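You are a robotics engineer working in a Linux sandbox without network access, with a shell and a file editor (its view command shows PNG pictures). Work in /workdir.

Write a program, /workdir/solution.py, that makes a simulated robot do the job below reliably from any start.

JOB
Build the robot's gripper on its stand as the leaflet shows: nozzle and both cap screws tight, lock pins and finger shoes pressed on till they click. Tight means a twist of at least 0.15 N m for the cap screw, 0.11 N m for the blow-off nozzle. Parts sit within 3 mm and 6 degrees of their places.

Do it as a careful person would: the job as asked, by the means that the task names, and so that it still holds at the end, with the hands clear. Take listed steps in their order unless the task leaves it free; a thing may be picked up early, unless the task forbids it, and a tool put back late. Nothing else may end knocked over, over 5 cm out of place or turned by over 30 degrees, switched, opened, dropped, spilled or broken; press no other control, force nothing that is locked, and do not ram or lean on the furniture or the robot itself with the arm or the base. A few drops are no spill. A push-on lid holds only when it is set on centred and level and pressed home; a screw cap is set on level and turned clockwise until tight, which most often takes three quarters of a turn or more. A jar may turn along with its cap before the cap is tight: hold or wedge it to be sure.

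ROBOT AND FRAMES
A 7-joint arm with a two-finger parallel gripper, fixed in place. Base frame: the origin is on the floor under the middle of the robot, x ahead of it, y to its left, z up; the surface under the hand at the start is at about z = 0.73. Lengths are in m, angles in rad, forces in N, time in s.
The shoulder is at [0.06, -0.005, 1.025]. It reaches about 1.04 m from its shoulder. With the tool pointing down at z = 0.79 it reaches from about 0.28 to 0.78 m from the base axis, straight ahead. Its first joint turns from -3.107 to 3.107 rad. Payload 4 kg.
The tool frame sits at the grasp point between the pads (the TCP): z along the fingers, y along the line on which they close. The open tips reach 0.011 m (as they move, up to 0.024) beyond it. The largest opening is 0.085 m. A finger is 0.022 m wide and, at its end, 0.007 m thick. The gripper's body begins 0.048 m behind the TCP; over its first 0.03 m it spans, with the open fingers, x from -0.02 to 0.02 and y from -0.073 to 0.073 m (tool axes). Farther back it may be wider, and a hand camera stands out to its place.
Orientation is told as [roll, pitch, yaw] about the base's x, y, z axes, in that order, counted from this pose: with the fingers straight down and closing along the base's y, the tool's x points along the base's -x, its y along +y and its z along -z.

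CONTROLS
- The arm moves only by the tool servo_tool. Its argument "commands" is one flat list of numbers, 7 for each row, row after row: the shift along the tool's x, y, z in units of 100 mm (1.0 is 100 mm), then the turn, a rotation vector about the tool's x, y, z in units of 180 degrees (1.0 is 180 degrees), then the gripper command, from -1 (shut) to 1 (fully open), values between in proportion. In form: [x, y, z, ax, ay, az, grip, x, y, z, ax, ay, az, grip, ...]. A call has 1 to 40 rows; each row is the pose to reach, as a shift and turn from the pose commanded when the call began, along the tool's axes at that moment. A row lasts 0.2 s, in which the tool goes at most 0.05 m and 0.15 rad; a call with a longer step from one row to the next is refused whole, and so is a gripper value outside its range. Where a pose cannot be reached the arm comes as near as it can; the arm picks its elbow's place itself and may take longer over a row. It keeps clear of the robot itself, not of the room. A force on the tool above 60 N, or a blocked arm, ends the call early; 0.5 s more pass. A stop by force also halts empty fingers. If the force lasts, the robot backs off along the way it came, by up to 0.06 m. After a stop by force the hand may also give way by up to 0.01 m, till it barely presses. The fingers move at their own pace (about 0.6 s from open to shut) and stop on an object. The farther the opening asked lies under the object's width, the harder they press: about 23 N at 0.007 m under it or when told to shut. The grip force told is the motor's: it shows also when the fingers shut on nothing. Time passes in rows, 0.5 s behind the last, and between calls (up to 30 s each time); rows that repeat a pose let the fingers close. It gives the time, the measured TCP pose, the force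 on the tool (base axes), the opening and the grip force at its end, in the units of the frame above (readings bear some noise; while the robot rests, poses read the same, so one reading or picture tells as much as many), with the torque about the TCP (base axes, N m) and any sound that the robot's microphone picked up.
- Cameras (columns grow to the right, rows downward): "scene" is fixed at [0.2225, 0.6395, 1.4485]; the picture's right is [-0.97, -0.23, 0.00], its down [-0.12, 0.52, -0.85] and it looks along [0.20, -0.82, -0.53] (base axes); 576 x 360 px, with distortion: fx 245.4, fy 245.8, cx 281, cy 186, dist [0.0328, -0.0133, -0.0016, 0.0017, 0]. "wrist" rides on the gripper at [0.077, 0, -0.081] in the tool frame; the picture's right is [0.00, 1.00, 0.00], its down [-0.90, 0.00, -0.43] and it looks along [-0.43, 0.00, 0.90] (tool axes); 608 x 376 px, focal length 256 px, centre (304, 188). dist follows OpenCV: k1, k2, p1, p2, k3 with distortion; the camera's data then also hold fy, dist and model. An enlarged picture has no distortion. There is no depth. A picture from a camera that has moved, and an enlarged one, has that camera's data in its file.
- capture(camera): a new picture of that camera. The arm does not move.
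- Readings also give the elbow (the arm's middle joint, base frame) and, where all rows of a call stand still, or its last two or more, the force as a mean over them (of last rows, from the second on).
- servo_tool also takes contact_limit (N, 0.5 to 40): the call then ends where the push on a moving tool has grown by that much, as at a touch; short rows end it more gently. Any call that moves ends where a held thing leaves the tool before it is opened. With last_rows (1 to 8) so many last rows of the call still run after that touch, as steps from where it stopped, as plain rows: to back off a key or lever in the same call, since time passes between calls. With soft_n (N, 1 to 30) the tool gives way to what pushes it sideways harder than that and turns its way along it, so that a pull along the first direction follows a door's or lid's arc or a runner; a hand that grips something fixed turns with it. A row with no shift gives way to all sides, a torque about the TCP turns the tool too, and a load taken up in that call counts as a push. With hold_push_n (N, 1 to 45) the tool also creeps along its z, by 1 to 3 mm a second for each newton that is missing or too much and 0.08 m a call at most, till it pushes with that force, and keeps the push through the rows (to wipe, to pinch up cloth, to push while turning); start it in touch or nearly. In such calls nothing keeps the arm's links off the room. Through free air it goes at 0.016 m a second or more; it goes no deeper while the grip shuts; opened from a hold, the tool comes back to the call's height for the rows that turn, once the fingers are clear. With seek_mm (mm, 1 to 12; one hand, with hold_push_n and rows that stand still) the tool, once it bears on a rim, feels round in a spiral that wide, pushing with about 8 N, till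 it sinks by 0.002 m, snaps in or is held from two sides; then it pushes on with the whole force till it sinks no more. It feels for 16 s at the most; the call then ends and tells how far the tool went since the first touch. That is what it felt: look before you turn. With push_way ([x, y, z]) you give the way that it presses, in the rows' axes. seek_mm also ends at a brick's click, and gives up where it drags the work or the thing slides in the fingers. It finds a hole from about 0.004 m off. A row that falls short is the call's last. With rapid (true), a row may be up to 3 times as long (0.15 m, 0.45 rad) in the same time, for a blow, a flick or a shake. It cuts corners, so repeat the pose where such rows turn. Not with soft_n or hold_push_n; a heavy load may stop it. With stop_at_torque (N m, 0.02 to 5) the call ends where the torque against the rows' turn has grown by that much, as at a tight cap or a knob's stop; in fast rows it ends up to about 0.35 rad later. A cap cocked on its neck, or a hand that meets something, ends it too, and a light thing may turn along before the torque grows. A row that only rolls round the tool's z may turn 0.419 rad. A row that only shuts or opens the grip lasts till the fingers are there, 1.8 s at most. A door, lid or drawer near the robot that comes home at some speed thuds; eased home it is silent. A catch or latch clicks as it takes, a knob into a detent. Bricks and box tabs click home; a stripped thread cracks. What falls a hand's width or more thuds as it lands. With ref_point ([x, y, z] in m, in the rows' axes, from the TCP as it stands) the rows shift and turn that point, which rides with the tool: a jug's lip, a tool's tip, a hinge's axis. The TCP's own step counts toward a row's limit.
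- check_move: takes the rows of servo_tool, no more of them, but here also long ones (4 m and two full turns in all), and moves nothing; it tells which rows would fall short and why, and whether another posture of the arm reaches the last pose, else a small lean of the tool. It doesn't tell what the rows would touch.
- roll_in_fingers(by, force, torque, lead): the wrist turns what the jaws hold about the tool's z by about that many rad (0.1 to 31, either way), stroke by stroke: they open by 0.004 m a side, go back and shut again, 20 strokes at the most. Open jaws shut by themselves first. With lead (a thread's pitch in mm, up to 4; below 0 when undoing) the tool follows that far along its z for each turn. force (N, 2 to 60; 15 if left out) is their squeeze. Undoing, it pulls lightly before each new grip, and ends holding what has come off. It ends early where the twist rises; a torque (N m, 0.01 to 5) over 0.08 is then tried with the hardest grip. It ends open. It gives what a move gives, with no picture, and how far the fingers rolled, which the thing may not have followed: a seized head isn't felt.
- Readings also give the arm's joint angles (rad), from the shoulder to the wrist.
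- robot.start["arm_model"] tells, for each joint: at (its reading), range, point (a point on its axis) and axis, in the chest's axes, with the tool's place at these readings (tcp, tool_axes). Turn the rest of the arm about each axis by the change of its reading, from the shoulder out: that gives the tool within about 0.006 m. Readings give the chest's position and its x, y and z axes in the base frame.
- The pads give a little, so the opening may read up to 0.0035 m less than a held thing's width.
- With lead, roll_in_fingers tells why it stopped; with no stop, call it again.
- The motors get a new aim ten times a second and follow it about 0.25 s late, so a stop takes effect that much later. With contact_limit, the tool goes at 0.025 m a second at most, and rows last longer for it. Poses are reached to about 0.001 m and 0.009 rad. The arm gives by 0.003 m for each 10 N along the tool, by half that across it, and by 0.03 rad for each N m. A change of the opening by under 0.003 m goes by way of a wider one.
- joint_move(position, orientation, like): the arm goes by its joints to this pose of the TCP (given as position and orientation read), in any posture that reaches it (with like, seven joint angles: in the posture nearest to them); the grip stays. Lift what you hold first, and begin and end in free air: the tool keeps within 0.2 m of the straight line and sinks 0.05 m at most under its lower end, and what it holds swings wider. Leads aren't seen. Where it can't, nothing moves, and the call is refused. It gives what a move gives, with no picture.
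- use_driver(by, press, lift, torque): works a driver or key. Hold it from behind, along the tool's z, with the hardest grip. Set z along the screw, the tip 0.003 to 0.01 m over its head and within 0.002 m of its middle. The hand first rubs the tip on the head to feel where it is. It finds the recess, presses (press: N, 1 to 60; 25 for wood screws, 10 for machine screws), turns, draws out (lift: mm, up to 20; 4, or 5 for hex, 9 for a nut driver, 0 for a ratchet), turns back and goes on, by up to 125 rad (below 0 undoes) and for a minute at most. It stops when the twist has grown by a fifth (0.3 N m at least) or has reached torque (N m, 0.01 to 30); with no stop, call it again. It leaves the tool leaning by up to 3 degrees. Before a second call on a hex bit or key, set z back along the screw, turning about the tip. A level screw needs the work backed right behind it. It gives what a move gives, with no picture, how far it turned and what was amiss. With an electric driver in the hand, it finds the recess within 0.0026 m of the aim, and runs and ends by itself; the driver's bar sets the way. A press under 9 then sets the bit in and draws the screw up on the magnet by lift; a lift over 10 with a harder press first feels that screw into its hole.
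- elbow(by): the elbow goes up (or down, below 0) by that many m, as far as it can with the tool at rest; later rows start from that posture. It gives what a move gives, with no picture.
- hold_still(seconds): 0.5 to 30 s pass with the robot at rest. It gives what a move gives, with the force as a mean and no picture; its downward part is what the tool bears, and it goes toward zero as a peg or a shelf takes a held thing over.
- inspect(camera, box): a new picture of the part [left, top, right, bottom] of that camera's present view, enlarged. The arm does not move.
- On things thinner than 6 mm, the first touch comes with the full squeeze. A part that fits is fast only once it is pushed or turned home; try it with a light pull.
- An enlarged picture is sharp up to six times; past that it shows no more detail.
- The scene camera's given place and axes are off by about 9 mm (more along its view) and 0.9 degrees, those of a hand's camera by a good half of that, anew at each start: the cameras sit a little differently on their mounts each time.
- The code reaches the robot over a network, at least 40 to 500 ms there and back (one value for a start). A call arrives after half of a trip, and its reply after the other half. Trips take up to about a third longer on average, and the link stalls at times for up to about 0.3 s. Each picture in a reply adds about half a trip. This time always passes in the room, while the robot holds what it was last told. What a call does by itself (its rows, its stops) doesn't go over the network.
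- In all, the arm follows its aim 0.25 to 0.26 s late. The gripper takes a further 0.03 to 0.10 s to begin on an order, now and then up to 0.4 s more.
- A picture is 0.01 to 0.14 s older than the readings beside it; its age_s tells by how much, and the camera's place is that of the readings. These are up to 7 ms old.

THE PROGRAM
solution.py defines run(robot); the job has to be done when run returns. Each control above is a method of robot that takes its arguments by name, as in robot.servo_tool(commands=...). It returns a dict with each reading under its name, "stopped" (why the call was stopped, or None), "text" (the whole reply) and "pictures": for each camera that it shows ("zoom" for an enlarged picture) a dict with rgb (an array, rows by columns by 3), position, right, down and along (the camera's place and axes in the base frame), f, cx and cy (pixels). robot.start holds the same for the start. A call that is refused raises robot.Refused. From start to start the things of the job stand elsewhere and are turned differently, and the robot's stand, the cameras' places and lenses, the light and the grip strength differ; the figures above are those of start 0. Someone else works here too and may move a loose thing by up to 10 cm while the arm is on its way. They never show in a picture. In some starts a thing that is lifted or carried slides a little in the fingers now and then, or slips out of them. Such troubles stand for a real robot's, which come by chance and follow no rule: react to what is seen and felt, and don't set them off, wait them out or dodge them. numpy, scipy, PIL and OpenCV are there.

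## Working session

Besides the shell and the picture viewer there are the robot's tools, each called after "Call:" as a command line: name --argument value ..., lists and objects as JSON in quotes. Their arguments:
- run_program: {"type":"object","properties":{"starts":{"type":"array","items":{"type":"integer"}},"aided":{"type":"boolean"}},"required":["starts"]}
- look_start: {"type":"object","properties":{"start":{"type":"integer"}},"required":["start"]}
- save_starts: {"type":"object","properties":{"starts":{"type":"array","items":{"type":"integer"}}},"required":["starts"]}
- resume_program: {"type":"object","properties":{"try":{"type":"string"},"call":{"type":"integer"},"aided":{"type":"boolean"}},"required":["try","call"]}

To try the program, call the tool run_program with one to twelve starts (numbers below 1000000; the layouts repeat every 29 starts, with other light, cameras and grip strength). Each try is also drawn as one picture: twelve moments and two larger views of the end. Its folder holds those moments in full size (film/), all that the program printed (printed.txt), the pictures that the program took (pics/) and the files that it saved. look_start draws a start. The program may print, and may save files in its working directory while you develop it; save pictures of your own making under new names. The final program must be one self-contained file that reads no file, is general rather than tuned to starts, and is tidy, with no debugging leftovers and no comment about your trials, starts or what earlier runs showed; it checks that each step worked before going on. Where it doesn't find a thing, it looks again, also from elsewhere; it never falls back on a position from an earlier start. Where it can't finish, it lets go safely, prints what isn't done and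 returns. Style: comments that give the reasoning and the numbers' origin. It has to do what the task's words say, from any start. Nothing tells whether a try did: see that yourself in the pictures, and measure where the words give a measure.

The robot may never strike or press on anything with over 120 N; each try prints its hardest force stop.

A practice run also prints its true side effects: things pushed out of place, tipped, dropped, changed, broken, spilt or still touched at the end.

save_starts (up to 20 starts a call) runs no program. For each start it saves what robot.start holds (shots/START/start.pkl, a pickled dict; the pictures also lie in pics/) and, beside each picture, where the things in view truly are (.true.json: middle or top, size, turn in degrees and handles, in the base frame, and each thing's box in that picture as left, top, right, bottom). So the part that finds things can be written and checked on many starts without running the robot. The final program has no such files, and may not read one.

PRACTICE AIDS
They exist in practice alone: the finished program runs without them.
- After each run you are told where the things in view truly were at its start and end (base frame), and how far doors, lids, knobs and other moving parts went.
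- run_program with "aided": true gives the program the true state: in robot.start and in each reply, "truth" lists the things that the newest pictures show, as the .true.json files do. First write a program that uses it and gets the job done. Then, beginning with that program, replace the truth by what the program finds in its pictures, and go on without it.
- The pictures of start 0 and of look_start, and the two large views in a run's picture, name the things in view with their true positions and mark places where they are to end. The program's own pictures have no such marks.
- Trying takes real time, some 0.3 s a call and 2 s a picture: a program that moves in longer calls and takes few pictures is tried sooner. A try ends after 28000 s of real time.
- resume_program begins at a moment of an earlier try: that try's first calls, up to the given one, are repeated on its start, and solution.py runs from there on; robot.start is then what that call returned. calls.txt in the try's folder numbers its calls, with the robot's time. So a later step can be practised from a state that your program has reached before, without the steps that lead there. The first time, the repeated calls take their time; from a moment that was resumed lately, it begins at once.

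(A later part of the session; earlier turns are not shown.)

```bash
cd /workdir; cat src/c_shapes.py src/d_vision.py
```

```text
# ---------------------------------------------------------------- the things

# Materials. Steel shows as BRIGHT where it faces up, as DIM where it is curved, and else as
# MIRROR, which may look like anything round it.
(MAT, SLATE, CREAM, PAPER, BLACK, BRIGHT, MIRROR, DIM, HOLE, BLUE, RED, ORANGE, YELLOW, BRASS, GREEN,
 STEEL, HAND) = range(17)


def box(x0, x1, y0, y1, z0, z1, material):
    return (x0 + x1) / 2, (y0 + y1) / 2, abs(x1 - x0) / 2, abs(y1 - y0) / 2, z0, z1, 0, material


def rod(x, y, radius, z0, z1, material):
    return x, y, radius, radius, z0, z1, 1, material


def bevelled(solid, size):
    """Solids that together have the outline of this one with its edges cut."""
    x, y, hx, hy, z0, z1, is_round, material = solid
    widths = [(hx, hy)] if is_round else [(hx, hy - size), (hx - size, hy)]
    return ([(x, y, a, b, z0 + size, z1 - size, is_round, material) for a, b in widths]
            + [(x, y, hx - size, hy - size, z0, z1, is_round, material)])


class Shape:
    """A rigid thing made of boxes and upright rods, with round marks (holes) on its faces."""

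    def __init__(self, name, solids, marks=()):
        self.name = name
        self.solids = np.array(solids, float)
        self.marks = np.array(marks, float).reshape(-1, 5)              # x, y, z, radius, material
        x, y, hx, hy, z0, z1 = self.solids[:, :6].T
        self.low, self.high = np.c_[x - hx, y - hy, z0], np.c_[x + hx, y + hy, z1]
        self.round = self.solids[:, 6] > 0
        self.middle = (self.low.min(0) + self.high.max(0)) / 2
        self.radius = np.linalg.norm(self.high.max(0) - self.middle)
        self.spins = bool(self.round.all() and not self.solids[:, :2].any())

    @staticmethod
    def rim(solid, spacing):
        """Points round a solid's outline, and the outline's direction at each."""
        x, y, hx, hy, _, _, is_round = solid[:7]
        if is_round:
            a = np.linspace(0, 2 * PI, max(12, int(2 * PI * hx / spacing)), endpoint=False)
            return np.c_[x + hx * np.cos(a), y + hx * np.sin(a)], np.c_[-np.sin(a), np.cos(a)]
        corners = np.array([x, y]) + np.array([[-1, -1], [1, -1], [1, 1], [-1, 1], [-1, -1]]) * (hx, hy)
        sides = [np.linspace(a, b, max(2, int(np.linalg.norm(b - a) / spacing)), endpoint=False)
                 for a, b in zip(corners, corners[1:])]
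        return np.vstack(sides), np.vstack([unit(s[1] - s[0]) + 0 * s for s in sides])

    def corners(self):
        rims = [(self.rim(solid, 1e3)[0], z) for solid in self.solids for z in solid[4:6]]
        return np.vstack([np.c_[rim, np.full(len(rim), z)] for rim, z in rims])

    def skin(self):
        """Points on the surface, so dense that no finger fits between them."""
        return self.surface(float(np.clip(self.radius / 25, 2.5, 12)))

    def surface(self, spacing):
        points = []
        for solid in self.solids:
            x, y, hx, hy, z0, z1, is_round = solid[:7]
            rim = self.rim(solid, spacing)[0]
            cap = np.mgrid[-hx:hx:1.6 * spacing, -hy:hy:1.6 * spacing].reshape(2, -1).T
            cap = (cap[np.hypot(*cap.T) < hx] if is_round else cap) + (x, y)
            layers = [(rim, z) for z in np.linspace(z0, z1, 2 + int((z1 - z0) / (1.6 * spacing)))]
            points += [np.c_[p, np.full(len(p), z)] for p, z in layers + [(cap, z0), (cap, z1)]]
        points = np.vstack(points)
        return points[self.distance(points) > -0.01]

    def edges(self):
        """Points and directions along the edges that are the same from every side."""
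        spacing = float(np.clip(self.radius / 14, 1.0, 5))
        points, ways = [], []
        circles = [rod(x, y, r, z, z, material) for x, y, z, r, material in self.marks]
        for solid in [*self.solids, *circles]:
            rim, way = self.rim(solid, spacing)
            corner = np.zeros(len(rim), bool) if solid[6] else (way != np.roll(way, 1, 0)).any(1)
            for z in {solid[4], solid[5]}:
                points.append(np.c_[rim, np.full(len(rim), z)][~corner])
                ways.append(np.c_[way, np.zeros(len(way))][~corner])
            for z in np.arange(solid[4] + spacing, solid[5] - spacing / 2, spacing):
                points.append(np.c_[rim, np.full(len(rim), z)][corner])
                ways.append(np.tile(UP, (corner.sum(), 1)))
        return np.vstack(points), np.vstack(ways)

    def flanks(self, eye):
        """Points and directions along the two sides of each rod as it is seen from eye."""
        points = [np.zeros((0, 3))]
        for x, y, r, _, z0, z1 in self.solids[self.round, :6]:
            towards = np.arctan2(eye[1] - y, eye[0] - x)
            spread = np.arccos(min(1.0, r / (np.hypot(eye[0] - x, eye[1] - y) + 1e-9)))
            z = np.arange(z0 + 1, z1 - 0.5, float(np.clip(self.radius / 14, 1.0, 5)))
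            points += [np.c_[np.tile((x + r * np.cos(a), y + r * np.sin(a)), (len(z), 1)), z]
                       for a in (towards - spread, towards + spread)]
        points = np.vstack(points)
        return points, np.tile(UP, (len(points), 1))

    def distance(self, points, solids=slice(None)):
        """How far each point lies outside the shape, or some of its solids (below 0: inside)."""
        low, high, is_round = self.low[solids], self.high[solids], self.round[solids]
        offset, half = points[:, None] - (low + high) / 2, (high - low) / 2
        out = np.abs(offset) - half
        if is_round.any():
            out[:, is_round, 0] = np.hypot(*offset[:, is_round, :2].T).T - half[is_round, 0]
            out[:, is_round, 1] = -1e3
        return (np.sqrt((np.maximum(out, 0) ** 2).sum(2)) + np.minimum(out.max(2), 0)).min(1)

    def nearest(self, points, enough):
        """The least distance of the points, up to enough. Boxes round both sort out what is far."""
        solids = np.ones(len(self.solids), bool)
        for _ in range(2):
            low, high = self.low[solids].min(0) - enough, self.high[solids].max(0) + enough
            points = points[((points > low) & (points < high)).all(1)]
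            if not len(points):
                return enough
            solids = ((self.low < points.max(0) + enough) & (self.high > points.min(0) - enough)).all(1)
            if not solids.any():
                return enough
        return min(enough, self.distance(points, solids).min())

    def hit(self, eye, rays, up):
        """For unit rays from eye: the length to the first hit (inf for none) and the material there."""
        rays = np.where(np.abs(rays) < 1e-9, 1e-9, rays)
        a, b = (self.low - eye) / rays[:, None], (self.high - eye) / rays[:, None]
        enter, leave = np.minimum(a, b), np.maximum(a, b)
        if self.round.any():
            offset, flat = eye[:2] - self.solids[self.round, :2], (rays[:, :2] ** 2).sum(1)[:, None]
            half = -(rays[:, :2] @ offset.T) / flat
            square = half ** 2 - ((offset ** 2).sum(1) - self.solids[self.round, 2] ** 2) / flat
            root = np.where(square > 0, np.sqrt(np.abs(square)), -1.0)
            enter[:, self.round, :2], leave[:, self.round, :2] = (half - root)[..., None], (half + root)[..., None]
        length = enter.max(2)
        length[(length > leave.min(2)) | (length < 0)] = np.inf
        each, first = np.arange(len(rays)), length.argmin(1)
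        length, face = length[each, first], enter[each, first].argmax(1)
        points = eye + rays * np.minimum(length, 1e4)[:, None]
        rise = -np.sign(rays[each, face]) * up[face]
        curved = self.round[first] & (face < 2)
        rise[curved] = unit(points[curved, :2] - self.solids[first[curved], :2]) @ up[:2]
        material = self.solids[first, 7].astype(int)
        material = np.where(material == STEEL, np.where(rise > 0.9, BRIGHT, np.where(curved, DIM, MIRROR)), material)
        for x, y, z, r, paint in self.marks:
            material[(np.hypot(points[:, 0] - x, points[:, 1] - y) < r) & (np.abs(points[:, 2] - z) < 0.1)] = paint
        return length, material


def both(make):
    """The solids that make(side) gives for the left and for the right side."""
    return make(-1) + make(1)


# Sizes as measured in close pictures. Each origin lies in the middle of the foot; x runs along
# the stand towards the nozzle. The stand's origin lies under its flange, the plate's in its big hole.
STAND = Shape("stand",
              [box(-89, 119, -54, 54, 0, 10, SLATE), rod(0, 0, 40, 10, 40, STEEL), rod(0, 0, 9.6, 40, 50, STEEL),
               rod(-24, 0, 3, 40, 48, STEEL), box(-18, 48, -51.5, -42, 10, 10.1, MIRROR)]         # the last is lettering
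              + both(lambda s: [rod(x, 18 * s, 7, 10, 40, STEEL) for x in (-68, 97.5)]),
              [(35 * np.cos(a), 35 * np.sin(a), 40, 2.6, HOLE) for a in np.radians([60, 90, 120, 240, 270, 300])]
              + both(lambda s: [(x, 45 * s, 10, 4.2, HOLE) for x in (-80.5, 110)]))
# The tray's holes for each kind of part: their places, their radius and how deep the part sinks in.
TRAY_HOLES = {"lock pin": ([(-66, 0), (-22, 0)], 4.1, 18), "jaw sensor": ([(22, 0), (66, 0)], 7.1, 14),
              "dowel": ([(-66, -48), (-22, -48)], 6.1, 10), "cap screw": ([(22, -48), (66, -48)], 4.5, 11),
              "nozzle": ([(66, 48)], 5.5, 11)}
TRAY = Shape("tray", [box(-97.2, 97.2, -77.8, 77.8, 0, 28, CREAM)],
             [(x, y, 28, r, HOLE) for holes, r, _ in TRAY_HOLES.values() for x, y in holes]
             + both(lambda s: [(x, 70.2 * s, 28, 3.6, HOLE) for x in (-90.2, 90.2)]))
HOLDER = Shape("key holder", [box(-28, 28, -22, 22, 0, 34, CREAM)],
               [(0, 0, 34, 4.6, HOLE)] + both(lambda s: [(x, 14.5 * s, 34, 3.4, HOLE) for x in (-20, 20)]))
LEAFLET = Shape("leaflet", [box(-210, 210, 0, 12, 0, 297, PAPER)])
KEY = Shape("hex key", [rod(0, 0, 3.2, 0, 84, STEEL), rod(0, 0, 5.2, 84, 94, GREEN), rod(0, 0, 6.6, 94, 104, GREEN),
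                        *bevelled(box(-36, 36, -9, 9, 104, 124, GREEN), 3)])
PLATE = Shape("adapter plate", [box(-80.5, 112.5, -27, 27, 0, 14, BLUE)],
              [(0, 0, 14, 10.5, HOLE), (0, 0, 0, 10.5, HOLE), (-24, 0, 14, 3.7, HOLE), (97.5, 0, 14, 5.4, HOLE)]
              + both(lambda s: [(38 * s, -11, 14, 5.6, HOLE), (66 * s, 0, 14, 4, HOLE)]))
BODY = Shape("gripper body",
             [box(-52, 52, -22, 22, 0, 39, STEEL), box(-14, 14, -9, 9, 39, 40.5, BLACK)]
             + both(lambda s: [box(52 * s, 78 * s, -13.5, 13.5, 0, 8, STEEL), rod(21 * s, 0, 3, 46, 53, STEEL),
                               box(14 * s, 52 * s, -15.5, 15.5, 39, 46, BLACK),
                               box(14 * s, 52 * s, 12.5, 15.5, 46, 50, BLACK),
                               box(14 * s, 52 * s, -15.5, -12.5, 46, 50, BLACK),
                               box(13 * s, 35 * s, -44, -22, 8, 26, BLACK)]),
             both(lambda s: [(66 * s, 0, 8, 4.6, HOLE), (42 * s, 0, 46, 3.8, HOLE)]))
FINGER = Shape("finger", [box(-19, 19, -12, 12, 0, 12, STEEL), box(-19, -7, -12, 12, 12, 44, STEEL),
                          box(-17, -9, -8, 8, 44, 56, STEEL)], [(9, 0, 12, 4, HOLE)])
DOWEL = Shape("dowel", bevelled(rod(0, 0, 5, 0, 26, STEEL), 1), [(0, 0, z, 5, DIM) for z in (1, 25)])
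SCREW = Shape("cap screw", [rod(0, 0, 3.7, 0, 18, BLACK), rod(0, 0, 6.5, 18, 26, BLACK)])
NOZZLE = Shape("nozzle", [rod(0, 0, 4.7, 0, 11, BRASS), *bevelled(rod(0, 0, 10, 11, 65, BRASS), 1.2)]
               + [rod(0, 0, 5.4 - 0.9 * k, 65 + 4.5 * k, 69.5 + 4.5 * k, BRASS) for k in range(4)])
SENSOR = Shape("jaw sensor", [rod(0, 0, 5.7, 0, 14, MIRROR), rod(0, 0, 8.6, 14, 17, MIRROR),
                              *bevelled(rod(0, 0, 7, 17, 43, YELLOW), 1.2)])
PIN = Shape("lock pin", [rod(0, 0, 3, 0, 18, STEEL), *bevelled(rod(0, 0, 8, 18, 35, RED), 1.2)])
SHOE = Shape("finger shoe", bevelled(box(-8, 8, -12, 12, 0, 19, ORANGE), 1))


class Thing:
    def __init__(self, shape, pose):
        self.shape, self.pose, self.belief = shape, pose, 1.0

    @property
    def upright(self):
        return self.pose[2, 2] > 0.95

    @property
    def middle(self):
        return carry(self.pose, self.shape.middle)

    def skin(self):
        return carry(self.pose, self.shape.skin)

    def distance(self, points):
        return self.shape.distance(carry(inv(self.pose), points))


def cast(things, eye, rays):
    """What unit rays from eye meet first: the length, the material and the thing's index (-1: none)."""
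    length, material, owner = np.full(len(rays), np.inf), np.full(len(rays), MAT), np.full(len(rays), -1)
    for index, thing in enumerate(things):
        offset = thing.middle - eye
        near = np.flatnonzero(offset @ offset - (rays @ offset) ** 2 < thing.shape.radius ** 2)
        if len(near):
            R = thing.pose[:3, :3]
            hit, paint = thing.shape.hit((eye - thing.pose[:3, 3]) @ R, rays[near] @ R, R[2])
            first = hit < length[near]
            length[near[first]], material[near[first]], owner[near[first]] = hit[first], paint[first], index
    return length, material, owner


def tip_reach(opening):
    """How far the finger tips lie beyond the TCP: they swing on links 57.5 mm long."""
    return np.sqrt(57.5 ** 2 - (opening / 2 - 5.7) ** 2) - 33.0


@functools.lru_cache(None)
def hand_shape(narrow, wide):
    """The room that the hand takes, in the tool's frame, at any opening from narrow to wide."""
    inner, outer, tip = narrow / 2, wide / 2, tip_reach(narrow)
    return Shape("hand", both(lambda s: [
        box(-11, 11, s * inner, s * (outer + 7.5), tip - 40, tip, HAND),                 # pad
        box(-11, 11, s * inner, s * (outer + 13.5), tip - 40, tip - 4, HAND),            # its bracket
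        box(-13.5, 13.5, s * (inner + 3), s * (outer + 19), tip - 50, tip - 20, HAND),
        box(-13.5, 13.5, s * (inner + 3), s * (outer + 32), tip - 60, tip - 34, HAND),   # knuckle
        box(-20, 20, s * inner, s * (outer + 20), tip - 80, tip - 42, HAND)])            # inner link
        + [box(-20, 20, -73, 73, -110, -48, HAND), box(-56, -30, -20, 20, -130, -70, HAND),       # body
           box(30, 100, -15, 15, -125, -75, HAND), box(30, 82, -47, 47, -170, -132, HAND),        # camera
           rod(0, 0, 43, -260, -66, HAND), rod(0, 0, 52, -360, -260, HAND)])                      # wrist


# ---------------------------------------------------------------- seeing

# A colour is (a, b, light): the logs of red / green, blue / green and the brightness. Pictures are
# first scaled till the bench mat has its usual RGB, which cancels the camera's cast and exposure.
# Then grey has a = b = 0 and the mat has light = 0.
MAT_RGB = np.array([92, 112, 91], np.float32)
# Per material: two ends of the line of its hues, its range of light and its usual light.
LOOKS = np.array([
    (-0.21, -0.23, -0.15, -0.15, -0.9, 0.2, 0.0),     # MAT
    (-0.09, -0.03, -0.03, 0.02, -0.6, 0.2, -0.1),     # SLATE
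    (0.03, -0.16, 0.02, -0.05, -0.3, 0.9, 0.5),       # CREAM
    (0.03, -0.14, 0.00, 0.00, -0.9, 0.9, 0.5),        # PAPER
< truncated lines 264-406 >
...p.arange(-2 - (n := max(2, round(reach / self.grain / stride))), n + 3) * stride
        pixels = self.view.pixels(carry(self.thing.pose, self.points))
        profile = tones(self.view.colours(pixels[:, None] + self.normals[:, None] * offsets[:, None]))
        signal = (profile * self.steps[:, None]).sum(2) / (self.steps ** 2).sum(1)[:, None]
        rise = (signal[:, 4:] + 2 * signal[:, 3:-1] - 2 * signal[:, 1:-3] - signal[:, :-4]) / 3
        offsets, each = offsets[2:-2], np.arange(len(rise))
        peaks = np.where((rise[:, 1:-1] >= rise[:, 2:]) & (rise[:, 1:-1] >= rise[:, :-2]), rise[:, 1:-1], 0)
        best = 1 + (np.minimum(peaks, 0.8) * np.exp(-(offsets[1:-1] / offsets[-1]) ** 2)).argmax(1)
        before, top, after = (rise[each, best + k] for k in (-1, 0, 1))
        fine = np.clip((after - before) / np.maximum(2 * (2 * top - after - before), 1e-6), -0.5, 0.5)
        return (offsets[best] + fine * stride) * self.grain, peaks[each, best - 1]

    def agreement(self):
        """The share of the edges that is found where it should be."""
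        leeway = max(0.6, 1.2 * self.grain)
        offset, strength = self.search(2 * leeway)
        return float(np.mean(np.clip(strength / 0.35, 0, 1) * np.exp(-0.5 * (offset / leeway) ** 2)))


def fit(thing, views, others, reach, leeway=(20, 20, 0.2, 0.002, 0.002, 1), axes=np.eye(3), calibrate=False):
    """Moves the thing till its edges lie on those in the views; returns the share that does.

    reach (mm) is how far off it may be. leeway tells how freely it shifts along and turns about
    the axes; the default is that of a thing at rest on a known surface. With calibrate, the error
    of the camera's mount is found as well.
    """
    spread = np.r_[leeway, (6, 6, 6, 0.012, 0.012, 0.012) if calibrate else ()]
    moved, outlines = np.zeros(len(spread)), []
    for round_, reach in enumerate(np.geomspace(max(reach, 1.0), 0.8, 3 + int(2 * np.log(max(reach, 1.0))))):
        if round_ % 2 == 0:
            outlines = [o for o in (Outline(thing, v, others) for v in views if v.shows(thing)) if len(o.points) > 5]
        if not outlines:
            return 0.0
        # Blur and bevels move all edges between two materials alike; each such pair gets its own unknown.
        pairs = np.unique(np.concatenate([o.pair for o in outlines]))
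        rows, errors, weights, scales = [], [], [], []
        for o in outlines:
            offset, strength = o.search(reach)
            world, C = carry(thing.pose, o.points), o.view.pose
            local = carry(inv(C), world)
            normal = np.c_[o.normals, -(o.normals * local[:, :2]).sum(1) / local[:, 2]]
            normal *= o.view.f * o.grain / local[:, 2:]
            way = normal @ C[:3, :3].T
            mount = [-normal, np.cross(normal, local)] if calibrate else []
            rows.append(np.hstack([way @ axes, np.cross(world - thing.middle, way) @ axes, *mount,
                                   (o.pair[:, None] == pairs) * o.outward[:, None]]))
            errors.append(offset)
            sigma = max(0.15, 0.6 * o.grain)
            weights.append(np.clip(strength / 0.5, 0, 1) ** 2 * min(1, 30 / len(offset)) / sigma ** 2)
            scales.append(np.full(len(offset), max(reach / 3, sigma)))
        J, error, weight, scale = np.vstack(rows), *map(np.concatenate, (errors, weights, scales))
        prior = np.r_[spread, np.full(len(pairs), 0.25)] ** -2
        step = np.zeros(J.shape[1])
        for widen in (3, 1.5, 1, 1):
            w = weight / (1 + ((error - J @ step) / scale / widen) ** 2) ** 2
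            step = np.linalg.solve(J.T @ (J * w[:, None]) + np.diag(prior),
                                   J.T @ (w * error) - prior * np.r_[moved, np.zeros(len(pairs))])
        moved += step[:len(moved)]
        middle = thing.middle
        thing.pose = shift(*middle + axes @ step[:3]) @ turn(*axes @ step[3:6]) @ shift(*-middle) @ thing.pose
        if calibrate:
            camera = views[0].camera
            camera.error = camera.error @ shift(*step[6:9]) @ turn(*step[9:12])
    return float(np.average([o.agreement() for o in outlines], weights=[len(o.points) for o in outlines]))


class Patch:
    """A coarse cut-out of a view round a point, to try how well a shape would explain it."""

    def __init__(self, view, point, shape, others, span=0.0):
        self.eye, self.shape = view.pose[:3, 3], shape
        grain = max(shape.radius / 16, view.grain(point))
        self.half, self.slack = int(shape.radius / grain) + 3, int(span / grain)
        steps = np.arange(-self.half - self.slack, self.half + self.slack + 1) * grain
        across = frame(view.pose[:3, 0], point - self.eye, point)
        points = carry(across, np.dstack([*np.meshgrid(steps, steps), np.zeros((len(steps),) * 2)]))
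        self.rays, pixels = unit(points - self.eye), view.pixels(points)
        colours = view.colours(pixels, int(grain / view.grain(point)) | 1)
        self.length, material, _ = (x.reshape(pixels.shape[:2]) for x in
                                    cast([view.hand, *others], self.eye, self.rays.reshape(-1, 3)))
        self.seen = view.within(pixels) & (material != HAND)
        self.unexplained = misfit(colours, np.where(self.seen, material, MAT)) * self.seen
        materials = {*shape.solids[:, 7].astype(int), *shape.marks[:, 4].astype(int)}
        materials = materials - {STEEL} | {BRIGHT, MIRROR, DIM} if STEEL in materials else materials
        self.gains = {m: np.maximum(self.unexplained - misfit(colours, m), 0 if m in (MIRROR, DIM) else -1) * self.seen
                      for m in materials}

    def match(self, pose):
        """The pose shifted level to where it explains most, and how much that is (1: all of the shape)."""
        thing, size = Thing(self.shape, pose), 2 * self.half + 1
        window = np.s_[self.slack:self.slack + size, self.slack:self.slack + size]
        length, material, _ = (x.reshape(size, size) for x in cast([thing], self.eye, self.rays[window].reshape(-1, 3)))
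        inside = np.isfinite(length) & ((length < self.length[window]) | (self.slack > 0))
        # What is left unexplained right beside the shape speaks against it.
        border = cv2.dilate(inside.astype(np.uint8), np.ones((5, 5), np.uint8)) > inside
        layers = [(gain, inside & (material == m)) for m, gain in self.gains.items()]
        score = sum(cv2.matchTemplate(image.astype(np.float32), mask.astype(np.float32), cv2.TM_CCORR)
                    for image, mask in layers + [(-0.4 * self.unexplained, border)])
        row, column = np.unravel_index(score.argmax(), score.shape)
        ray = self.rays[row + self.half, column + self.half]
        middle = self.eye + ray * (thing.middle[2] - self.eye[2]) / ray[2]
        telling = inside & self.seen[window] & (material != MIRROR) & (material != DIM)
        return shift(*middle - thing.middle) @ pose, score.max(), int(telling.sum())


def explains(thing, views, others):
    """How much better the views are understood with the thing than without: 1 is as much as can be."""
    gain = area = 0.0
    for view in views:
        _, score, pixels = Patch(view, thing.middle, thing.shape, others).match(thing.pose)
        gain, area = gain + score, area + pixels
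    return gain / max(area, 20)


def belief(thing, views, others, reach, **options):
    """Fits the thing and tells how surely it is there, by its edges and by its colours."""
    edges = fit(thing, views, others, reach, **options)
    return edges * float(np.clip(explains(thing, [v for v in views if v.shows(thing)], others) / 0.4, 0, 1))


def blobs(view, material, things, smallest, largest):
    """Rays to the middles of the stains of a material that the things do not account for."""
    rgb = cv2.resize(view.rgb, None, fx=0.5, fy=0.5, interpolation=cv2.INTER_AREA)
    colours = view.colour_of(rgb)
    wrong = misfit(colours, material)
    rows, columns = np.nonzero(wrong < 0.5)
    expected = cast([view.hand, *things], view.pose[:3, 3], view.rays(2 * np.c_[columns, rows] + 0.5))[1]
    better = misfit(colours[rows, columns], np.minimum(expected, GREEN)) - wrong[rows, columns] > 0.35
    mask = np.zeros(wrong.shape, np.uint8)
    mask[rows, columns] = better & (expected != HAND) & (expected != PAPER)
    mask = cv2.morphologyEx(mask, cv2.MORPH_OPEN, np.ones((2, 2), np.uint8))
    _, _, stats, centres = cv2.connectedComponentsWithStats(cv2.dilate(mask, np.ones((3, 3), np.uint8)))
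    found = []
    for (left, top, width, height, area), centre in zip(stats[1:], centres[1:]):
        ray = view.rays(2 * centre + 0.5)
        if ray[2] < -0.4:
            area = area * (2 * view.grain(view.pose[:3, 3] + ray * (BENCH - view.pose[2, 3]) / ray[2])) ** 2
            cut = min(left, top) == 0 or left + width == mask.shape[1] or top + height == mask.shape[0]
            if smallest < area < largest:
                found.append((ray, area, cut))
    return found


SURE, LIKELY = 0.5, 0.2         # beliefs: true finds mostly score over 0.6, look-alikes under 0.3
LYING, UPSIDE_DOWN = turn(y=PI / 2), turn(x=PI)
# Per shape: the material that gives it away, the middle and area of that material's stain, and
# the ways in which it can lie besides standing.
SIGNS = {
    STAND: (BRIGHT, (0, 0, 40), 5000, []),
    TRAY: (CREAM, (0, 0, 28), 28000, []),
    HOLDER: (CREAM, (0, 0, 30), 2400, []),
    KEY: (GREEN, (0, 0, 116), 1500, []),
    PLATE: (BLUE, (16, 0, 10), 10000, []),
    BODY: (BLACK, (0, -10, 35), 2500, [turn(x=-PI / 2)]),
    FINGER: (BRIGHT, (0, 0, 20), 600, [turn(x=PI / 2), turn(x=-PI / 2), turn(y=-PI / 2), turn(y=2.1)]),
    NOZZLE: (BRASS, (0, 0, 45), 600, [LYING]),
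    SHOE: (ORANGE, (0, 0, 10), 450, [LYING, turn(x=PI / 2)]),
    SENSOR: (YELLOW, (0, 0, 32), 250, [turn(y=1.62), UPSIDE_DOWN]),
    PIN: (RED, (0, 0, 27), 270, [LYING, UPSIDE_DOWN]),
    SCREW: (BLACK, (0, 0, 20), 150, [turn(y=1.39), UPSIDE_DOWN]),
    DOWEL: (BRIGHT, (0, 0, 25), 100, [LYING])}


def at_rest(shape, rest):
    """The pose of the shape, turned like this, on a surface at height 0."""
    return shift(z=-carry(rest, shape.skin)[:, 2].min()) @ rest


def supported(thing, things):
    """The pose of a loose thing shifted up or down till it rests on the bench, on a flat top or in a hole of the tray."""
    skin, floor = thing.skin(), BENCH
    for below in (t for t in things if t.shape in (STAND, TRAY, PLATE, HOLDER)):
        length = cast([below], thing.middle + 10 * UP, -UP[None])[0][0]
        floor = max(floor, thing.middle[2] + 10 - length)
        if below.shape is TRAY and thing.shape.name in TRAY_HOLES and thing.upright:
            holes, radius, depth = TRAY_HOLES[thing.shape.name]
            if np.linalg.norm(carry(inv(below.pose), thing.middle)[:2] - holes, axis=1).min() < radius:
                return shift(z=BENCH + 28 - depth - skin[:, 2].min()) @ thing.pose
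    return shift(z=floor - skin[:, 2].min()) @ thing.pose


def guesses(shape, view, ray, things):
    """Poses that would put a stain of the shape on this ray, the likeliest first."""
    _, stain, _, rests = SIGNS[shape]
    eye, starts = view.pose[:3, 3], []
    for rest in [at_rest(shape, rest) for rest in (np.eye(4), *rests)]:
        lowered, heights = eye - carry(rest, stain)[2] * UP, [BENCH]
        for floor in (t for t in things if t.shape in (STAND, TRAY, PLATE, HOLDER)):
            length = cast([floor], lowered, ray[None])[0][0]
            heights += [lowered[2] + ray[2] * length] if np.isfinite(length) else []
            if floor.shape is TRAY and shape.name in TRAY_HOLES and rest[2, 2] > 0.9:
                if floor.distance(eye + ray[None] * (BENCH + 28 - lowered[2]) / ray[2])[0] < 25:
                    heights.append(BENCH + 28 - TRAY_HOLES[shape.name][2])
        starts += [shift(z=height) @ rest for height in heights]
    ranked = []
    for start in starts:
        point = eye + ray * (carry(start, shape.middle)[2] - eye[2]) / ray[2]
        patch = Patch(view, point, shape, things, span=max(8, 0.6 * shape.radius))
        yaws = [0] if shape.spins and abs(start[2, 2]) > 0.9 else np.arange(0, 2 * PI, PI / 12)
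        poses = [turn(z=yaw) @ start for yaw in yaws]
        matches = [patch.match(shift(*point - carry(pose, shape.middle)) @ pose)[:2] for pose in poses]
        ranked += sorted(matches, key=lambda match: -match[1])[:2 if rests else 4]
    best = max(score for _, score in ranked)
    ranked.sort(key=lambda match: -match[1] * (1.5 if match[0][2, 2] > 0.9 else 1))
    return [pose for pose, score in ranked[:6] if score > 0.45 * best > 0]


def best_views(thing, views, count=4):
    return sorted((v for v in views if v.within(v.pixels(thing.middle), 8)), key=lambda v: v.grain(thing.middle))[:count]


def search(shape, views, things, wanted, allowed=lambda point: True):
    """Likely things of this shape that the views show besides the known ones, the surest first."""
    material, _, area, _ = SIGNS[shape]
    seeds = [(cut, -min(size, area) * ray[2] ** 2, view, ray) for view in views
             for ray, size, cut in blobs(view, material, things, area / 5, area * 5)]
    found, tried = [], []
    for _, _, view, ray in sorted(seeds, key=lambda seed: seed[:2]):
        sure = [thing for thing in found if thing.belief > SURE]
        if len(sure) >= wanted or len(tried) >= 24:
            break
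        eye = view.pose[:3, 3]
        spot = eye + ray * (BENCH + shape.middle[2] - eye[2]) / ray[2]
        if (not allowed(spot) or sum(np.linalg.norm(spot - old) < shape.radius for old in tried) > 1
                or any(np.linalg.norm(np.cross(t.middle - eye, ray)) < 0.8 * shape.radius for t in sure)):
            continue
        tried.append(spot)
        for pose in guesses(shape, view, ray, things + sure):
            thing = Thing(shape, pose)
            thing.belief = belief(thing, best_views(thing, views), things + sure, 3 + shape.radius / 8,
                                  leeway=(20, 20, 4, 0.002, 0.002, 1)) * (1.0 if thing.upright else 0.75)
            rivals = [f for f in found if np.linalg.norm(f.middle - thing.middle) < 0.9 * shape.radius]
            if thing.belief > max([LIKELY] + [rival.belief for rival in rivals]):
                found = [f for f in found if f not in rivals] + [thing]
    return sorted(found, key=lambda f: -f.belief)


def find_leaflet(views, stand, things):
    """The leaflet, which leans back by 27 degrees somewhere behind the stand; views[0] is a wide one."""
    leaflet = Thing(LEAFLET, stand.pose @ shift(y=200) @ turn(x=-0.468))
    for span in (200, 60):
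        patch, middle = Patch(views[0], leaflet.middle, LEAFLET, things, span), leaflet.middle
        leaflet.pose = max((patch.match(shift(*middle) @ turn(z=yaw) @ shift(*-middle) @ leaflet.pose)
                            for yaw in np.linspace(-1, 1, 9) * span / 500), key=lambda match: match[1])[0]
    leaflet.belief = fit(leaflet, views, things, 25, leeway=(40, 40, 0.2, 0.002, 0.002, 1))
    return leaflet
```

```bash
cd /workdir; sed -n 1,160p src/d_vision.py
```

```text
# ---------------------------------------------------------------- seeing

# A colour is (a, b, light): the logs of red / green, blue / green and the brightness. Pictures are
# first scaled till the bench mat has its usual RGB, which cancels the camera's cast and exposure.
# Then grey has a = b = 0 and the mat has light = 0.
MAT_RGB = np.array([92, 112, 91], np.float32)
# Per material: two ends of the line of its hues, its range of light and its usual light.
LOOKS = np.array([
    (-0.21, -0.23, -0.15, -0.15, -0.9, 0.2, 0.0),     # MAT
    (-0.09, -0.03, -0.03, 0.02, -0.6, 0.2, -0.1),     # SLATE
    (0.03, -0.16, 0.02, -0.05, -0.3, 0.9, 0.5),       # CREAM
    (0.03, -0.14, 0.00, 0.00, -0.9, 0.9, 0.5),        # PAPER
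    (-0.04, -0.03, 0.02, 0.05, -4.0, -0.3, -0.8),     # BLACK
    (-0.03, -0.03, 0.02, 0.02, 0.3, 2.0, 0.6),        # BRIGHT
    (-0.17, -0.17, 0.00, 0.02, -1.6, 0.6, -0.5),      # MIRROR
    (-0.17, -0.17, 0.00, 0.02, -1.6, 0.3, -0.45),     # DIM
    (-0.17, -0.17, 0.00, 0.02, -4.0, 0.0, -0.9),      # HOLE
    (-0.19, 0.20, -0.60, 0.55, -1.2, 0.4, 0.0),       # BLUE
    (0.25, -0.09, 1.25, -0.22, -1.2, 0.4, 0.0),       # RED
    (0.30, -0.27, 0.72, -0.90, -0.9, 0.5, 0.0),       # ORANGE
    (0.08, -0.40, 0.18, -1.50, -0.9, 0.7, 0.0),       # YELLOW
    (0.10, -0.30, 0.33, -1.30, -0.9, 0.7, 0.0),       # BRASS
    (-0.42, -0.34, -1.10, -0.64, -1.0, 0.4, 0.0)])    # GREEN


def misfit(colours, material):
    """From 0 (looks like the material) to 1 (not at all); material may differ pixel by pixel."""
    look = LOOKS[material]
    start, line = look[..., :2], look[..., 2:4] - look[..., :2]
    hue, light = colours[..., :2], colours[..., 2]
    along = np.clip(((hue - start) * line).sum(-1) / (line ** 2).sum(-1), 0, 1)
    nearest = start + along[..., None] * line
    leeway = 0.05 + 0.14 * np.linalg.norm(nearest, axis=-1) + 0.12 * np.maximum(-light - 0.5, 0)
    off = ((hue - nearest) ** 2).sum(-1) / leeway ** 2
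    off += ((light - np.clip(light, look[..., 4], look[..., 5])) / 0.22) ** 2
    floor = np.where((material >= MIRROR) & (material <= HOLE), 0.25, 0.0)      # these fit too much
    return floor + (1 - floor) * (1 - np.exp(-off))


def tones(colours):
    """Colours with the saturation squashed, so that a thing's lit and shaded sides read alike."""
    hue = colours[..., :2]
    return np.concatenate([hue / np.sqrt((hue ** 2).sum(-1, keepdims=True) + 0.09), 0.7 * colours[..., 2:]], -1)


def contrasts():
    """For each two materials the step in tones to be expected between them; zero where none is sure."""
    usual = tones(np.c_[(LOOKS[:, :2] + LOOKS[:, 2:4]) / 2, LOOKS[:, 6]])
    table = np.zeros((HAND + 1, HAND + 1, 3))
    for a, b in itertools.permutations(range(len(LOOKS)), 2):
        step = usual[a] - usual[b]
        if HOLE in (a, b):
            step = step * (0, 0, 1) * (not {a, b} & {MAT, BLACK, MIRROR, DIM})
        elif max(a, b) >= BLUE:
            step = step * (1, 1, BLACK in (a, b))
        elif MIRROR in (a, b):
            step = step * (BRIGHT in (a, b))
        elif DIM in (a, b):
            step = step * (0, 0, 1) * (not {a, b} & {SLATE, BLACK})
        table[a, b] = step * (np.linalg.norm(step) > 0.25)
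    return table


CONTRAST = contrasts()


class Camera:
    """What all wrist pictures share: the errors of the mount and of the height, and the colour of the mat."""

    MOUNT = frame((0, 1, 0), (-0.4303, 0, 0.9027), (76.9, 0, -81.5))

    def __init__(self, rgb):
        self.error, self.rise = np.eye(4), 0.0
        pixels = rgb[::4, ::4].reshape(-1, 3).astype(np.float32)
        green = (pixels[:, 1] > 1.07 * pixels[:, 0]) & (pixels[:, 1] > 1.11 * pixels[:, 2])
        self.gain = MAT_RGB / np.median(pixels[green if green.any() else ~green], axis=0)


class View:
    """One picture of the wrist camera."""

    def __init__(self, picture, camera, opening):
        self.rgb, self.f, self.camera = picture["rgb"], picture["f"], camera
        self.centre = np.array([picture["cx"], picture["cy"]]) - 0.5
        self.size = np.array(self.rgb.shape[1::-1])
        self.given = frame(picture["right"], picture["along"], np.array(picture["position"]) * 1000)
        self.hand = Thing(hand_shape(round(opening), round(opening)), shift(z=camera.rise) @ self.given @ inv(camera.MOUNT))
        self.exposure = 0.0
        sample = self.colour_of(self.rgb[::6, ::6])
        mat = np.linalg.norm(sample[..., :2] - self.colour_of(MAT_RGB / camera.gain)[:2], axis=-1) < 0.05
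        if mat.mean() > 0.25:
            self.exposure = float(np.clip(np.percentile(sample[mat, 2], 60), -0.3, 0.3))

    @property
    def pose(self):
        return shift(z=self.camera.rise) @ self.given @ self.camera.error

    def colour_of(self, rgb):
        scaled = np.minimum(rgb * self.camera.gain, 255 * self.camera.gain.min())       # burnt-out white stays white
        red, green, blue = np.moveaxis(np.log(scaled + 8), -1, 0)                       # 8 calms the grain in black
        light = (red + green + blue) / 3 - np.log(MAT_RGB + 8).mean() - self.exposure
        return np.stack([red - green, blue - green, light], -1)

    def colours(self, pixels, blur=1):
        rgb = cv2.blur(self.rgb, (blur, blur)) if blur > 1 else self.rgb
        return self.colour_of(cv2.remap(rgb, pixels.astype(np.float32), None, cv2.INTER_LINEAR,
                                        borderMode=cv2.BORDER_REPLICATE))

    def pixels(self, points):
        local = carry(inv(self.pose), points)
        return self.centre + self.f * local[..., :2] / np.maximum(local[..., 2:], 1.0)

    def rays(self, pixels):
        flat = (np.asarray(pixels, float) - self.centre) / self.f
        return unit(np.concatenate([flat, np.ones_like(flat[..., :1])], -1)) @ self.pose[:3, :3].T

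    def within(self, pixels, margin=0.0):
        return ((pixels >= margin) & (pixels <= self.size - 1 - margin)).all(-1)

    def grain(self, point):
        """The size of a pixel at the point."""
        return max(carry(inv(self.pose), point)[2], 1.0) / self.f

    def shows(self, thing):
        """Whether a good part of the thing is in the picture."""
        return bool(self.within(self.pixels(thing.middle), -0.3 * thing.shape.radius / self.grain(thing.middle)))


class Outline:
    """The edges of a thing that should be seen in a view, and the search for them."""

    def __init__(self, thing, view, others):
        self.thing, self.view, self.grain = thing, view, view.grain(thing.middle)
        eye, scene = view.pose[:3, 3], [thing, view.hand, *others]
        flanks = thing.shape.flanks(carry(inv(thing.pose), eye))
        points, ways = (np.vstack(pair) for pair in zip(thing.shape.edges, flanks))
        world = carry(thing.pose, points)
        pixels, far = view.pixels(world), np.linalg.norm(world - eye, axis=1)
        along = view.pixels(carry(thing.pose, points + ways)) - pixels
        keep = view.within(pixels, 3) & (np.linalg.norm(along, axis=1) * self.grain > 0.15)
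        keep[keep] = cast(scene, eye, unit(world[keep] - eye))[0] > far[keep] - 0.4
        points, pixels, far, normals = points[keep], pixels[keep], far[keep], unit(along[keep])[:, ::-1] * (1, -1)
        aside = normals * max(1.5, 0.7 / self.grain)
        length, material, owner = (x.reshape(2, -1) for x in
                                   cast(scene, eye, view.rays(np.vstack([pixels + aside, pixels - aside]))))
        steps = CONTRAST[material[0], material[1]]
        keep = steps.any(1) & (owner == 0).any(0) & ((owner == 0) | (length > far - 3)).all(0)
        self.points, self.normals, self.steps = points[keep], normals[keep], steps[keep]
        self.pair = (material.min(0) * HAND + material.max(0))[keep]
        self.outward = np.sign(material[0] - material[1])[keep]

    def search(self, reach):
        """How far (mm) along its normal each edge is found, and how strong it is (1: as expected)."""
        stride = max(1.0, reach / self.grain / 8)
        offsets = np.arange(-2 - (n := max(2, round(reach / self.grain / stride))), n + 3) * stride
        pixels = self.view.pixels(carry(self.thing.pose, self.points))
        profile = tones(self.view.colours(pixels[:, None] + self.normals[:, None] * offsets[:, None]))
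        signal = (profile * self.steps[:, None]).sum(2) / (self.steps ** 2).sum(1)[:, None]
        rise = (signal[:, 4:] + 2 * signal[:, 3:-1] - 2 * signal[:, 1:-3] - signal[:, :-4]) / 3
        offsets, each = offsets[2:-2], np.arange(len(rise))
```

```bash
cd /workdir; cat src/e_plan.py
```

```text
# ---------------------------------------------------------------- planning

HOVER = 45.0        # the empty hand comes to a grip straight along its fingers from this far
LEANS = np.radians([0] + [s * a for a in (8, 15, 22, 30, 38, 45, 52, 58, 65, 72, 90, 118, 152) for s in (1, -1)])
# Per part: the middle of the faces to grip, how far the tips go past it, how far the pads may
# sit to one side, and the part's width along its y and, if it can be gripped so, along its x.
HOLDS = {PLATE: ((15.5, 0, 8.5), 5.5, 28, [54]), BODY: ((0, 0, 33), 5.5, 14, [44]),
         FINGER: ((-13, 0, 34), 8, 7, [24, 12]), SHOE: ((0, 0, 11), 6, 7, [24, 16]),
         KEY: ((0, 0, 114), 12, 7, [18, 72]), DOWEL: ((0, 0, 21), 5, 7, [10]), SCREW: ((0, 0, 22), 3.5, 7, [13]),
         NOZZLE: ((0, 0, 54), 9, 7, [20]), SENSOR: ((0, 0, 34), 7, 7, [14]), PIN: ((0, 0, 28), 5, 7, [16])}


def clearance(mover, things, enough=30.0):
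    """The least distance from a moving thing to the bench and to the things, up to enough."""
    least = min(enough, carry(mover.pose, mover.shape.corners)[:, 2].min() - BENCH)
    rough = mover.distance(np.reshape([t.middle for t in things], (-1, 3))) - [t.shape.radius for t in things]
    for index in np.argsort(rough):
        for a, b, points in ((mover, things[index], things[index].shape.skin), (things[index], mover, mover.shape.corners)):
            if rough[index] < least and least > 0:
                least = a.shape.nearest(carry(inv(a.pose) @ b.pose, points), least)
    return least


class Grips:
    """Ways to hold a shape round a centre: the tool's poses in the shape's frame, the widths and the costs."""

    def __init__(self, centre, poses, width, cost):
        self.centre, self.poses, self.width, self.cost = (np.array(x) for x in (centre, poses, width, cost))
        self.straight = self.poses[:, 2, 2] < -0.999
        self.centred = self.straight & (abs(self.poses[:, :2, 3] - self.centre[:2]).max(1) < 0.1)
        self.corners = np.array([carry(pose, hand_shape(width, width + 6).corners)
                                 for pose, width in zip(self.poses, self.width)], np.float32)


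@functools.lru_cache(None)
def usual_grips(shape):
    centre, depth, play, widths = HOLDS[shape]
    ways = [(0, widths[0])] if shape.spins else [(k * PI / 2 + half, width) for k, width in enumerate(widths)
                                                 for half in (0, PI)]
    return Grips(centre, *zip(*[
        (shift(*centre) @ turn(z=yaw) @ turn(y=lean + PI) @ shift(aside * play, 0, depth + deeper - tip_reach(width)),
         width, 0.3 * (lean != 0) + 0.5 * abs(aside) + 0.2 * abs(deeper) + 0.2 * (width != widths[0]))
        for yaw, width in ways for lean in LEANS for aside in (0, 0.55, -0.55, 1, -1) for deeper in (0, -1.5, -3, 3)
        if depth + deeper >= 2]))


def room_to_grip(tool, width, opening, things):
    """The least room, up to 4 mm, that the hand has as it comes to a grip and shuts."""
    room = 4.0
    for back in (0, 14, 30, HOVER):
        if room > 0:
            room = clearance(Thing(hand_shape(width, opening), tool @ shift(z=-back)), things, room)
    return room


class Station:
    """A pose at which a part can rest, with the cost of each way to hold it there.

    depth is how far the part slides in to get there. The costs leave out the things round about
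    till confirm has looked at them.
    """

    def __init__(self, shape, pose, depth, things, allowed=True, spins=None, grips=None):
        self.shape, self.pose, self.depth, self.things, self.grips = shape, pose, depth, things, grips or usual_grips(shape)
        spins = spins or (24 if shape.spins else 2 if shape is SHOE else 1)         # turns that change nothing
        self.poses = np.array([pose @ turn(z=2 * PI * k / spins) for k in range(spins)])
        self.way = pose[:3, 2] if pose[2, 2] > 0.6 else UP                          # the way out
        tools = self.poses[:, None] @ self.grips.poses
        lowest = np.array([(self.grips.corners @ P[2, :3].astype(np.float32)).min(1) + P[2, 3] for P in self.poses])
        tilt, roll = np.arccos(np.clip(-tools[..., 2, 2], -1, 1)), abs(tools[..., 2, 1])
        self.cost = (strain(tools) + strain(tools @ shift(z=-HOVER)) + strain(shift(*self.way * (depth + 20)) @ tools)) / 3
        self.cost += tilt ** 2 + 4 * roll
        self.cost[(lowest < BENCH + 0.5) | (tilt > 1.3) | (roll > 0.3) | np.logical_not(allowed)] = np.inf
        self.openings, self.unsettled = {}, np.ones(self.cost.shape, bool)

    def choice(self, grip):
        """The part's and the tool's pose, and the opening to come and go with."""
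        spin = self.cost[:, grip].argmin()
        return self.poses[spin], self.poses[spin] @ self.grips.poses[grip], self.openings.get((spin, grip))

    def confirm(self, grip):
        """Settles the cost of a grip among the things; tells whether it was settled before."""
        width, settled = self.grips.width[grip], True
        while np.isfinite(self.cost[:, grip].min()) and self.choice(grip)[2] is None:
            settled, spin, (pose, tool, _) = False, self.cost[:, grip].argmin(), self.choice(grip)
            prices = [(np.inf, width)]
            if clearance(Thing(hand_shape(width + 1, width + 12), tool), [Thing(self.shape, pose)]) > 0.2:
                # Wide open fingers forgive a poor aim, narrow ones fit into tight places.
                for opening, price in ((width + 12, 0.0), (width + 6, 0.4)):
                    if min(prices)[0] > 0.4:
                        room = room_to_grip(tool, width, opening, self.things)
                        prices.append((price + 0.3 * (4 - room) if room >= 0.5 else np.inf, opening))
            price, self.openings[spin, grip] = min(prices)
            self.cost[spin, grip] += price
            self.unsettled[spin, grip] = False
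            if len(self.openings) > 2500:           # so many blocked grips leave little hope for the others
                self.cost[self.unsettled] = np.inf
        return settled

    def suits(self, grip):
        self.confirm(grip)
        return bool(np.isfinite(self.cost[:, grip].min()))


def route(stations, goals=1):
    """The cheapest chain of (station, grip, next station) from the first station to one of the last goals, or None."""
    while goals:
        best = np.array([station.cost.min(0) for station in stations], np.float32)
        pairs = best[:, None] + (best + stations[0].grips.cost.astype(np.float32))
        length, before = dijkstra(pairs.min(2) + 4.0, indices=0, return_predecessors=True)     # 4 for each new grip
        hops, b = [], len(stations) - goals + length[-goals:].argmin()
        if not np.isfinite(length[b]):
            break
        while b:
            hops.insert(0, (stations[before[b]], pairs[before[b], b].argmin(), stations[b]))
            b = before[b]
        if all([station.confirm(grip) for a, grip, b in hops for station in (a, b)]):
            return hops
    return None


def free_spots(shape, stand, things):
    """The two roomiest and handiest places on the bench before the stand."""
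    spots = carry(stand.pose, np.mgrid[-300:381:40, -230:-100:40, 0:1].reshape(3, -1).T)
    room = np.min([t.distance(spots + 10 * UP) for t in things], axis=0) - np.hypot(*(shape.high.max(0) - shape.middle)[:2])
    price = np.maximum(90 - room, 0) + abs(np.linalg.norm((spots - SHOULDER)[:, :2], axis=1) - 500) / 4
    spots = [spots[k] for k in np.argsort(price) if room[k] > 15]
    return spots[:1] + [spot for spot in spots if np.linalg.norm(spot - spots[0]) > 150][:1]


def on_the_bench(shape, rest, spots, things, **options):
    """Stations at these spots for a shape that rests like this, turned all ways."""
    rest = at_rest(shape, rest @ shift(*-shape.middle))
    return [Station(shape, shift(*spot) @ turn(z=yaw) @ rest, 0, things, **options)
            for spot in spots for yaw in np.arange(0, 2 * PI, PI / 4)]


def parking(shape, stand, tray, things, **options):
    """Stations at which to set a part down for a while: the tray's holes for thin ones, else the bench."""
    name = SCREW.name if shape is KEY else shape.name
    if name not in TRAY_HOLES:
        return on_the_bench(shape, np.eye(4), free_spots(shape, stand, things), things, **options)
    holes, _, depth = TRAY_HOLES[name]
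    # A part that has entered its hole slides down the rest by itself; the key is led to the bottom.
    depth = depth if shape is KEY else 6
    poses = [tray.pose @ shift(x, y, 28 - depth) @ turn(z=yaw) for x, y in holes
             for yaw in np.arange(0, 2 * PI, PI / 4 if shape is KEY else 2 * PI)]
    return [Station(shape, pose, depth, things, **options) for pose in poses
            if clearance(Thing(shape, shift(z=depth) @ pose), [t for t in things if t is not tray]) > 3]


def resting(part, things):
    """The station at which a part rests now; its depth is how far the part must rise to come free."""
    way = part.pose[:3, 2] if part.pose[2, 2] > 0.6 else UP
    depth = next((d for d in range(0, 46, 3)
                  if clearance(Thing(part.shape, shift(*way * (d + 2)) @ part.pose), things, 1) >= 1), 45)
    return Station(part.shape, part.pose, depth, things)


def plan(start, goal, stand, tray):
    """The hops from start to goal, by way of parking places if need be. With no goal, any of these will do."""
    hops = route([start, goal]) if goal else None
    if not hops:
        upright = parking(start.shape, stand, tray, start.things)
        goals = [goal] if goal else upright
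        hops = route([start, *upright * bool(goal), *goals], len(goals))
    if not hops:
        spots = free_spots(start.shape, stand, start.things)[:1]
        lying = [station for rest in SIGNS[start.shape][3] if abs(rest[2, 2]) < 0.3
                 for station in on_the_bench(start.shape, rest, spots, start.things)]
        hops = route([start, *lying, *upright * bool(goal), *goals], len(goals))
    return hops


def pinch(part, things, seed):
    """For a part that no usual grip gets at: a station with any grip that lifts it, or None.

    Grips are drawn at random and the best of them are varied. They may use a pad's corner alone,
    or come askew, for the shutting fingers turn a loose part square.
    """
    shape, random = part.shape, np.random.default_rng(seed)
    skin = shape.surface(max(0.7, shape.radius / 40))

    def under_pads(tips, border):
        local = carry(inv(tips), skin)
        inside = np.minimum(11 - abs(local[:, 0]), -local[:, 2])
        return local[inside > -border], inside[inside > -border]

    def judge(numbers, to_beat):
        yaw, lean, roll, x, z, play = numbers
        tips = inv(part.pose) @ shift(*part.middle) @ turn(z=yaw) @ turn(y=PI + lean) @ turn(x=roll) @ shift(x, 0, z)
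        across = tips[:3, 1]
        normal = unit(across * ((1, 1, 0) if shape.spins and abs(across[2]) < 0.7 else abs(across) == abs(across).max()))
        askew, points = angle_between(across, normal), under_pads(tips, 1)[0]
        if askew > 0.65 or abs(roll) > 0.3 or not len(points):
            return np.inf, None
        low, high = points.min(0), points.max(0)
        centre, opening = carry(tips, (low + high) / 2), round(high[1] - low[1] + 2 * play)
        tips = tips @ shift(y=(low[1] + high[1]) / 2)
        square = shift(*centre) @ turn(*unit(np.cross(across, normal)) * askew) @ shift(*-centre) @ tips
        points, inside = under_pads(square, 0)
        if not len(points) or max(opening, np.ptp(points[:, 1])) > WIDEST:
            return np.inf, None
        y = points[:, 1]
        width, ends = round(np.ptp(y)), (y > y.max() - 0.1, y < y.min() + 0.1)
        grip = square @ shift(0, (y.max() + y.min()) / 2, -tip_reach(width))
        tool = part.pose @ tips @ shift(z=-tip_reach(width))
        # Each margin guards against an aim that is off by a millimetre or so.
        margins = [min(inside[end].max() for end in ends) - 2.5, play - 1]
        lever = np.linalg.norm((carry(part.pose, centre) - part.middle)[:2])
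        cost = (strain(np.array([tool, tool @ shift(z=-HOVER), shift(z=HOVER) @ tool])).mean() + 0.3 * lean ** 2
                + 2 * askew + lever / 40 + 3 * np.exp(-np.array(margins)).sum())
        if cost >= to_beat or clearance(Thing(hand_shape(opening, opening), tool), [part]) < 1:
            return np.inf, None
        margins.append(room_to_grip(tool, width, opening, things))
        return cost + 3 * np.exp(-margins[-1]), (min(margins), tool, grip, centre, width, opening)

    spread = np.array([PI, 1.2, 0.2, 11 + shape.radius / 3, shape.radius / 2 + 6, 2])
    draws = spread * random.uniform(-1, 1, (2000, 6)) + (0, 0, 0, 0, 0, 3.5)
    results = []
    for cost, numbers in sorted(((judge(n, 20)[0], n) for n in draws), key=lambda draw: draw[0])[:8]:
        for share in np.geomspace(0.15, 0.01, 160):
            trial = numbers + share * spread * random.normal(size=6) * (0.5, 1, 3, 1, 1, 2) * (random.random(6) < 0.5)
            cost, numbers = min((cost, numbers), (judge(trial, cost)[0], trial), key=lambda draw: draw[0])
        results.append(judge(numbers, np.inf))
    results = [result for result in results if result[1] and result[1][0] > 0.3]
    if not results:
        return None
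    _, tool, grip, centre, width, opening = min(results, key=lambda result: result[0])[1]
    station = Station(shape, tool @ inv(grip), resting(part, things).depth, things, spins=1,
                      grips=Grips(centre, [grip], [width], [0.0]))
    station.cost[:], station.openings, station.way = 0.0, {(0, 0): opening}, UP
    return station


def rescue(part, things, stand, seed):
    """The hop that takes a part from a tight or far place to a free one, resting as it does now; or None."""
    start = pinch(part, things, seed)
    for pose in (part.pose, start.pose) if start else ():
        ends = on_the_bench(part.shape, shift(*-pose[:3, 3]) @ pose, free_spots(part.shape, stand, things), things,
                            spins=1, grips=start.grips)
        if hops := route([start, *ends], len(ends)):
            return hops
    return None


def path(A, B, opening, held, things):
    """Poses that take the tool from A to B clear of the things, or None. held has its pose in the tool's frame."""
    movers = [Thing(hand_shape(round(opening), round(opening)), np.eye(4)), *([held] if held else [])]

    def room(T, enough):
        return min(clearance(Thing(m.shape, T @ m.pose), things, enough) for m in movers)

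    def raised(T, height):
        lowest = min(carry(T @ m.pose, m.shape.corners)[:, 2].min() for m in movers)
        outward = unit((T[:3, 3] - SHOULDER) * (1, 1, 0))
        tries = (shift(*UP * max(BENCH + height - lowest, 0) + outward * k * s) @ T for k in range(0, 200, 15) for s in (-1, 1))
        return next((U for U in tries if np.isfinite(strain(U))), T)

    best, chosen = -np.inf, None
    ends = [(T, min(room(T, 20), 20)) for T in (A, B)]
    # A part that has not been seen yet is 85 mm tall at the most, so only short ways stay lower.
    for height in (0, 95, 140, 190, 240, 300)[gap(A, B)[0] > 70:]:
        up, over = raised(A, height), raised(B, height)
        poses = (straight(A, up, 35) + [up]) * (gap(A, up)[0] > 1) + swing(up, over) + (swing(over, B) if gap(over, B)[0] > 1 else [])
        worst = np.inf
        for T in [T for P, Q in zip([A] + poses, poses) for T in straight(P, Q, 18)]:
            # The arm cuts corners, so 20 mm are wanted, less only near ends that have less.
            wanted = min(20, *(have + 0.15 * gap(end, T)[0] - 2 for end, have in ends))
            worst = min(worst, room(T, wanted + 1) - wanted, room(T, 1.0) * 100)
            if worst < best:
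                break
        if worst > best:
            best, chosen = worst, poses
        if best >= 0:
            break
    return chosen if best > -10 else None


def view_poses(point, distance, lean, up):
    """Tool poses from which the camera sees the point above the fingers, the nearest to the wish first.

    lean is how far the line of sight goes sideways for each mm down; up is the way that the picture's top points.
    """
    outward = unit((point - SHOULDER) * (1, 1, 0))
    changes = itertools.product(np.arange(-0.5, 1.2, 0.1), np.arange(-0.9, 0.91, 0.3), (1, 0.85, 0.7, 1.3))
    for tilt, roll, share in sorted(changes, key=lambda c: abs(c[0]) + 0.5 * abs(c[1]) + 1.5 * abs(1 - c[2])):
        along = unit(np.tan(tilt) * outward + lean - UP)
        camera = frame(np.cross(along, up), along, point - along * max(distance * share, min(distance, 200)))
        T = camera @ turn(z=roll) @ turn(x=-0.15) @ inv(Camera.MOUNT)
        if strain(T) < 0.6:
            yield T
```

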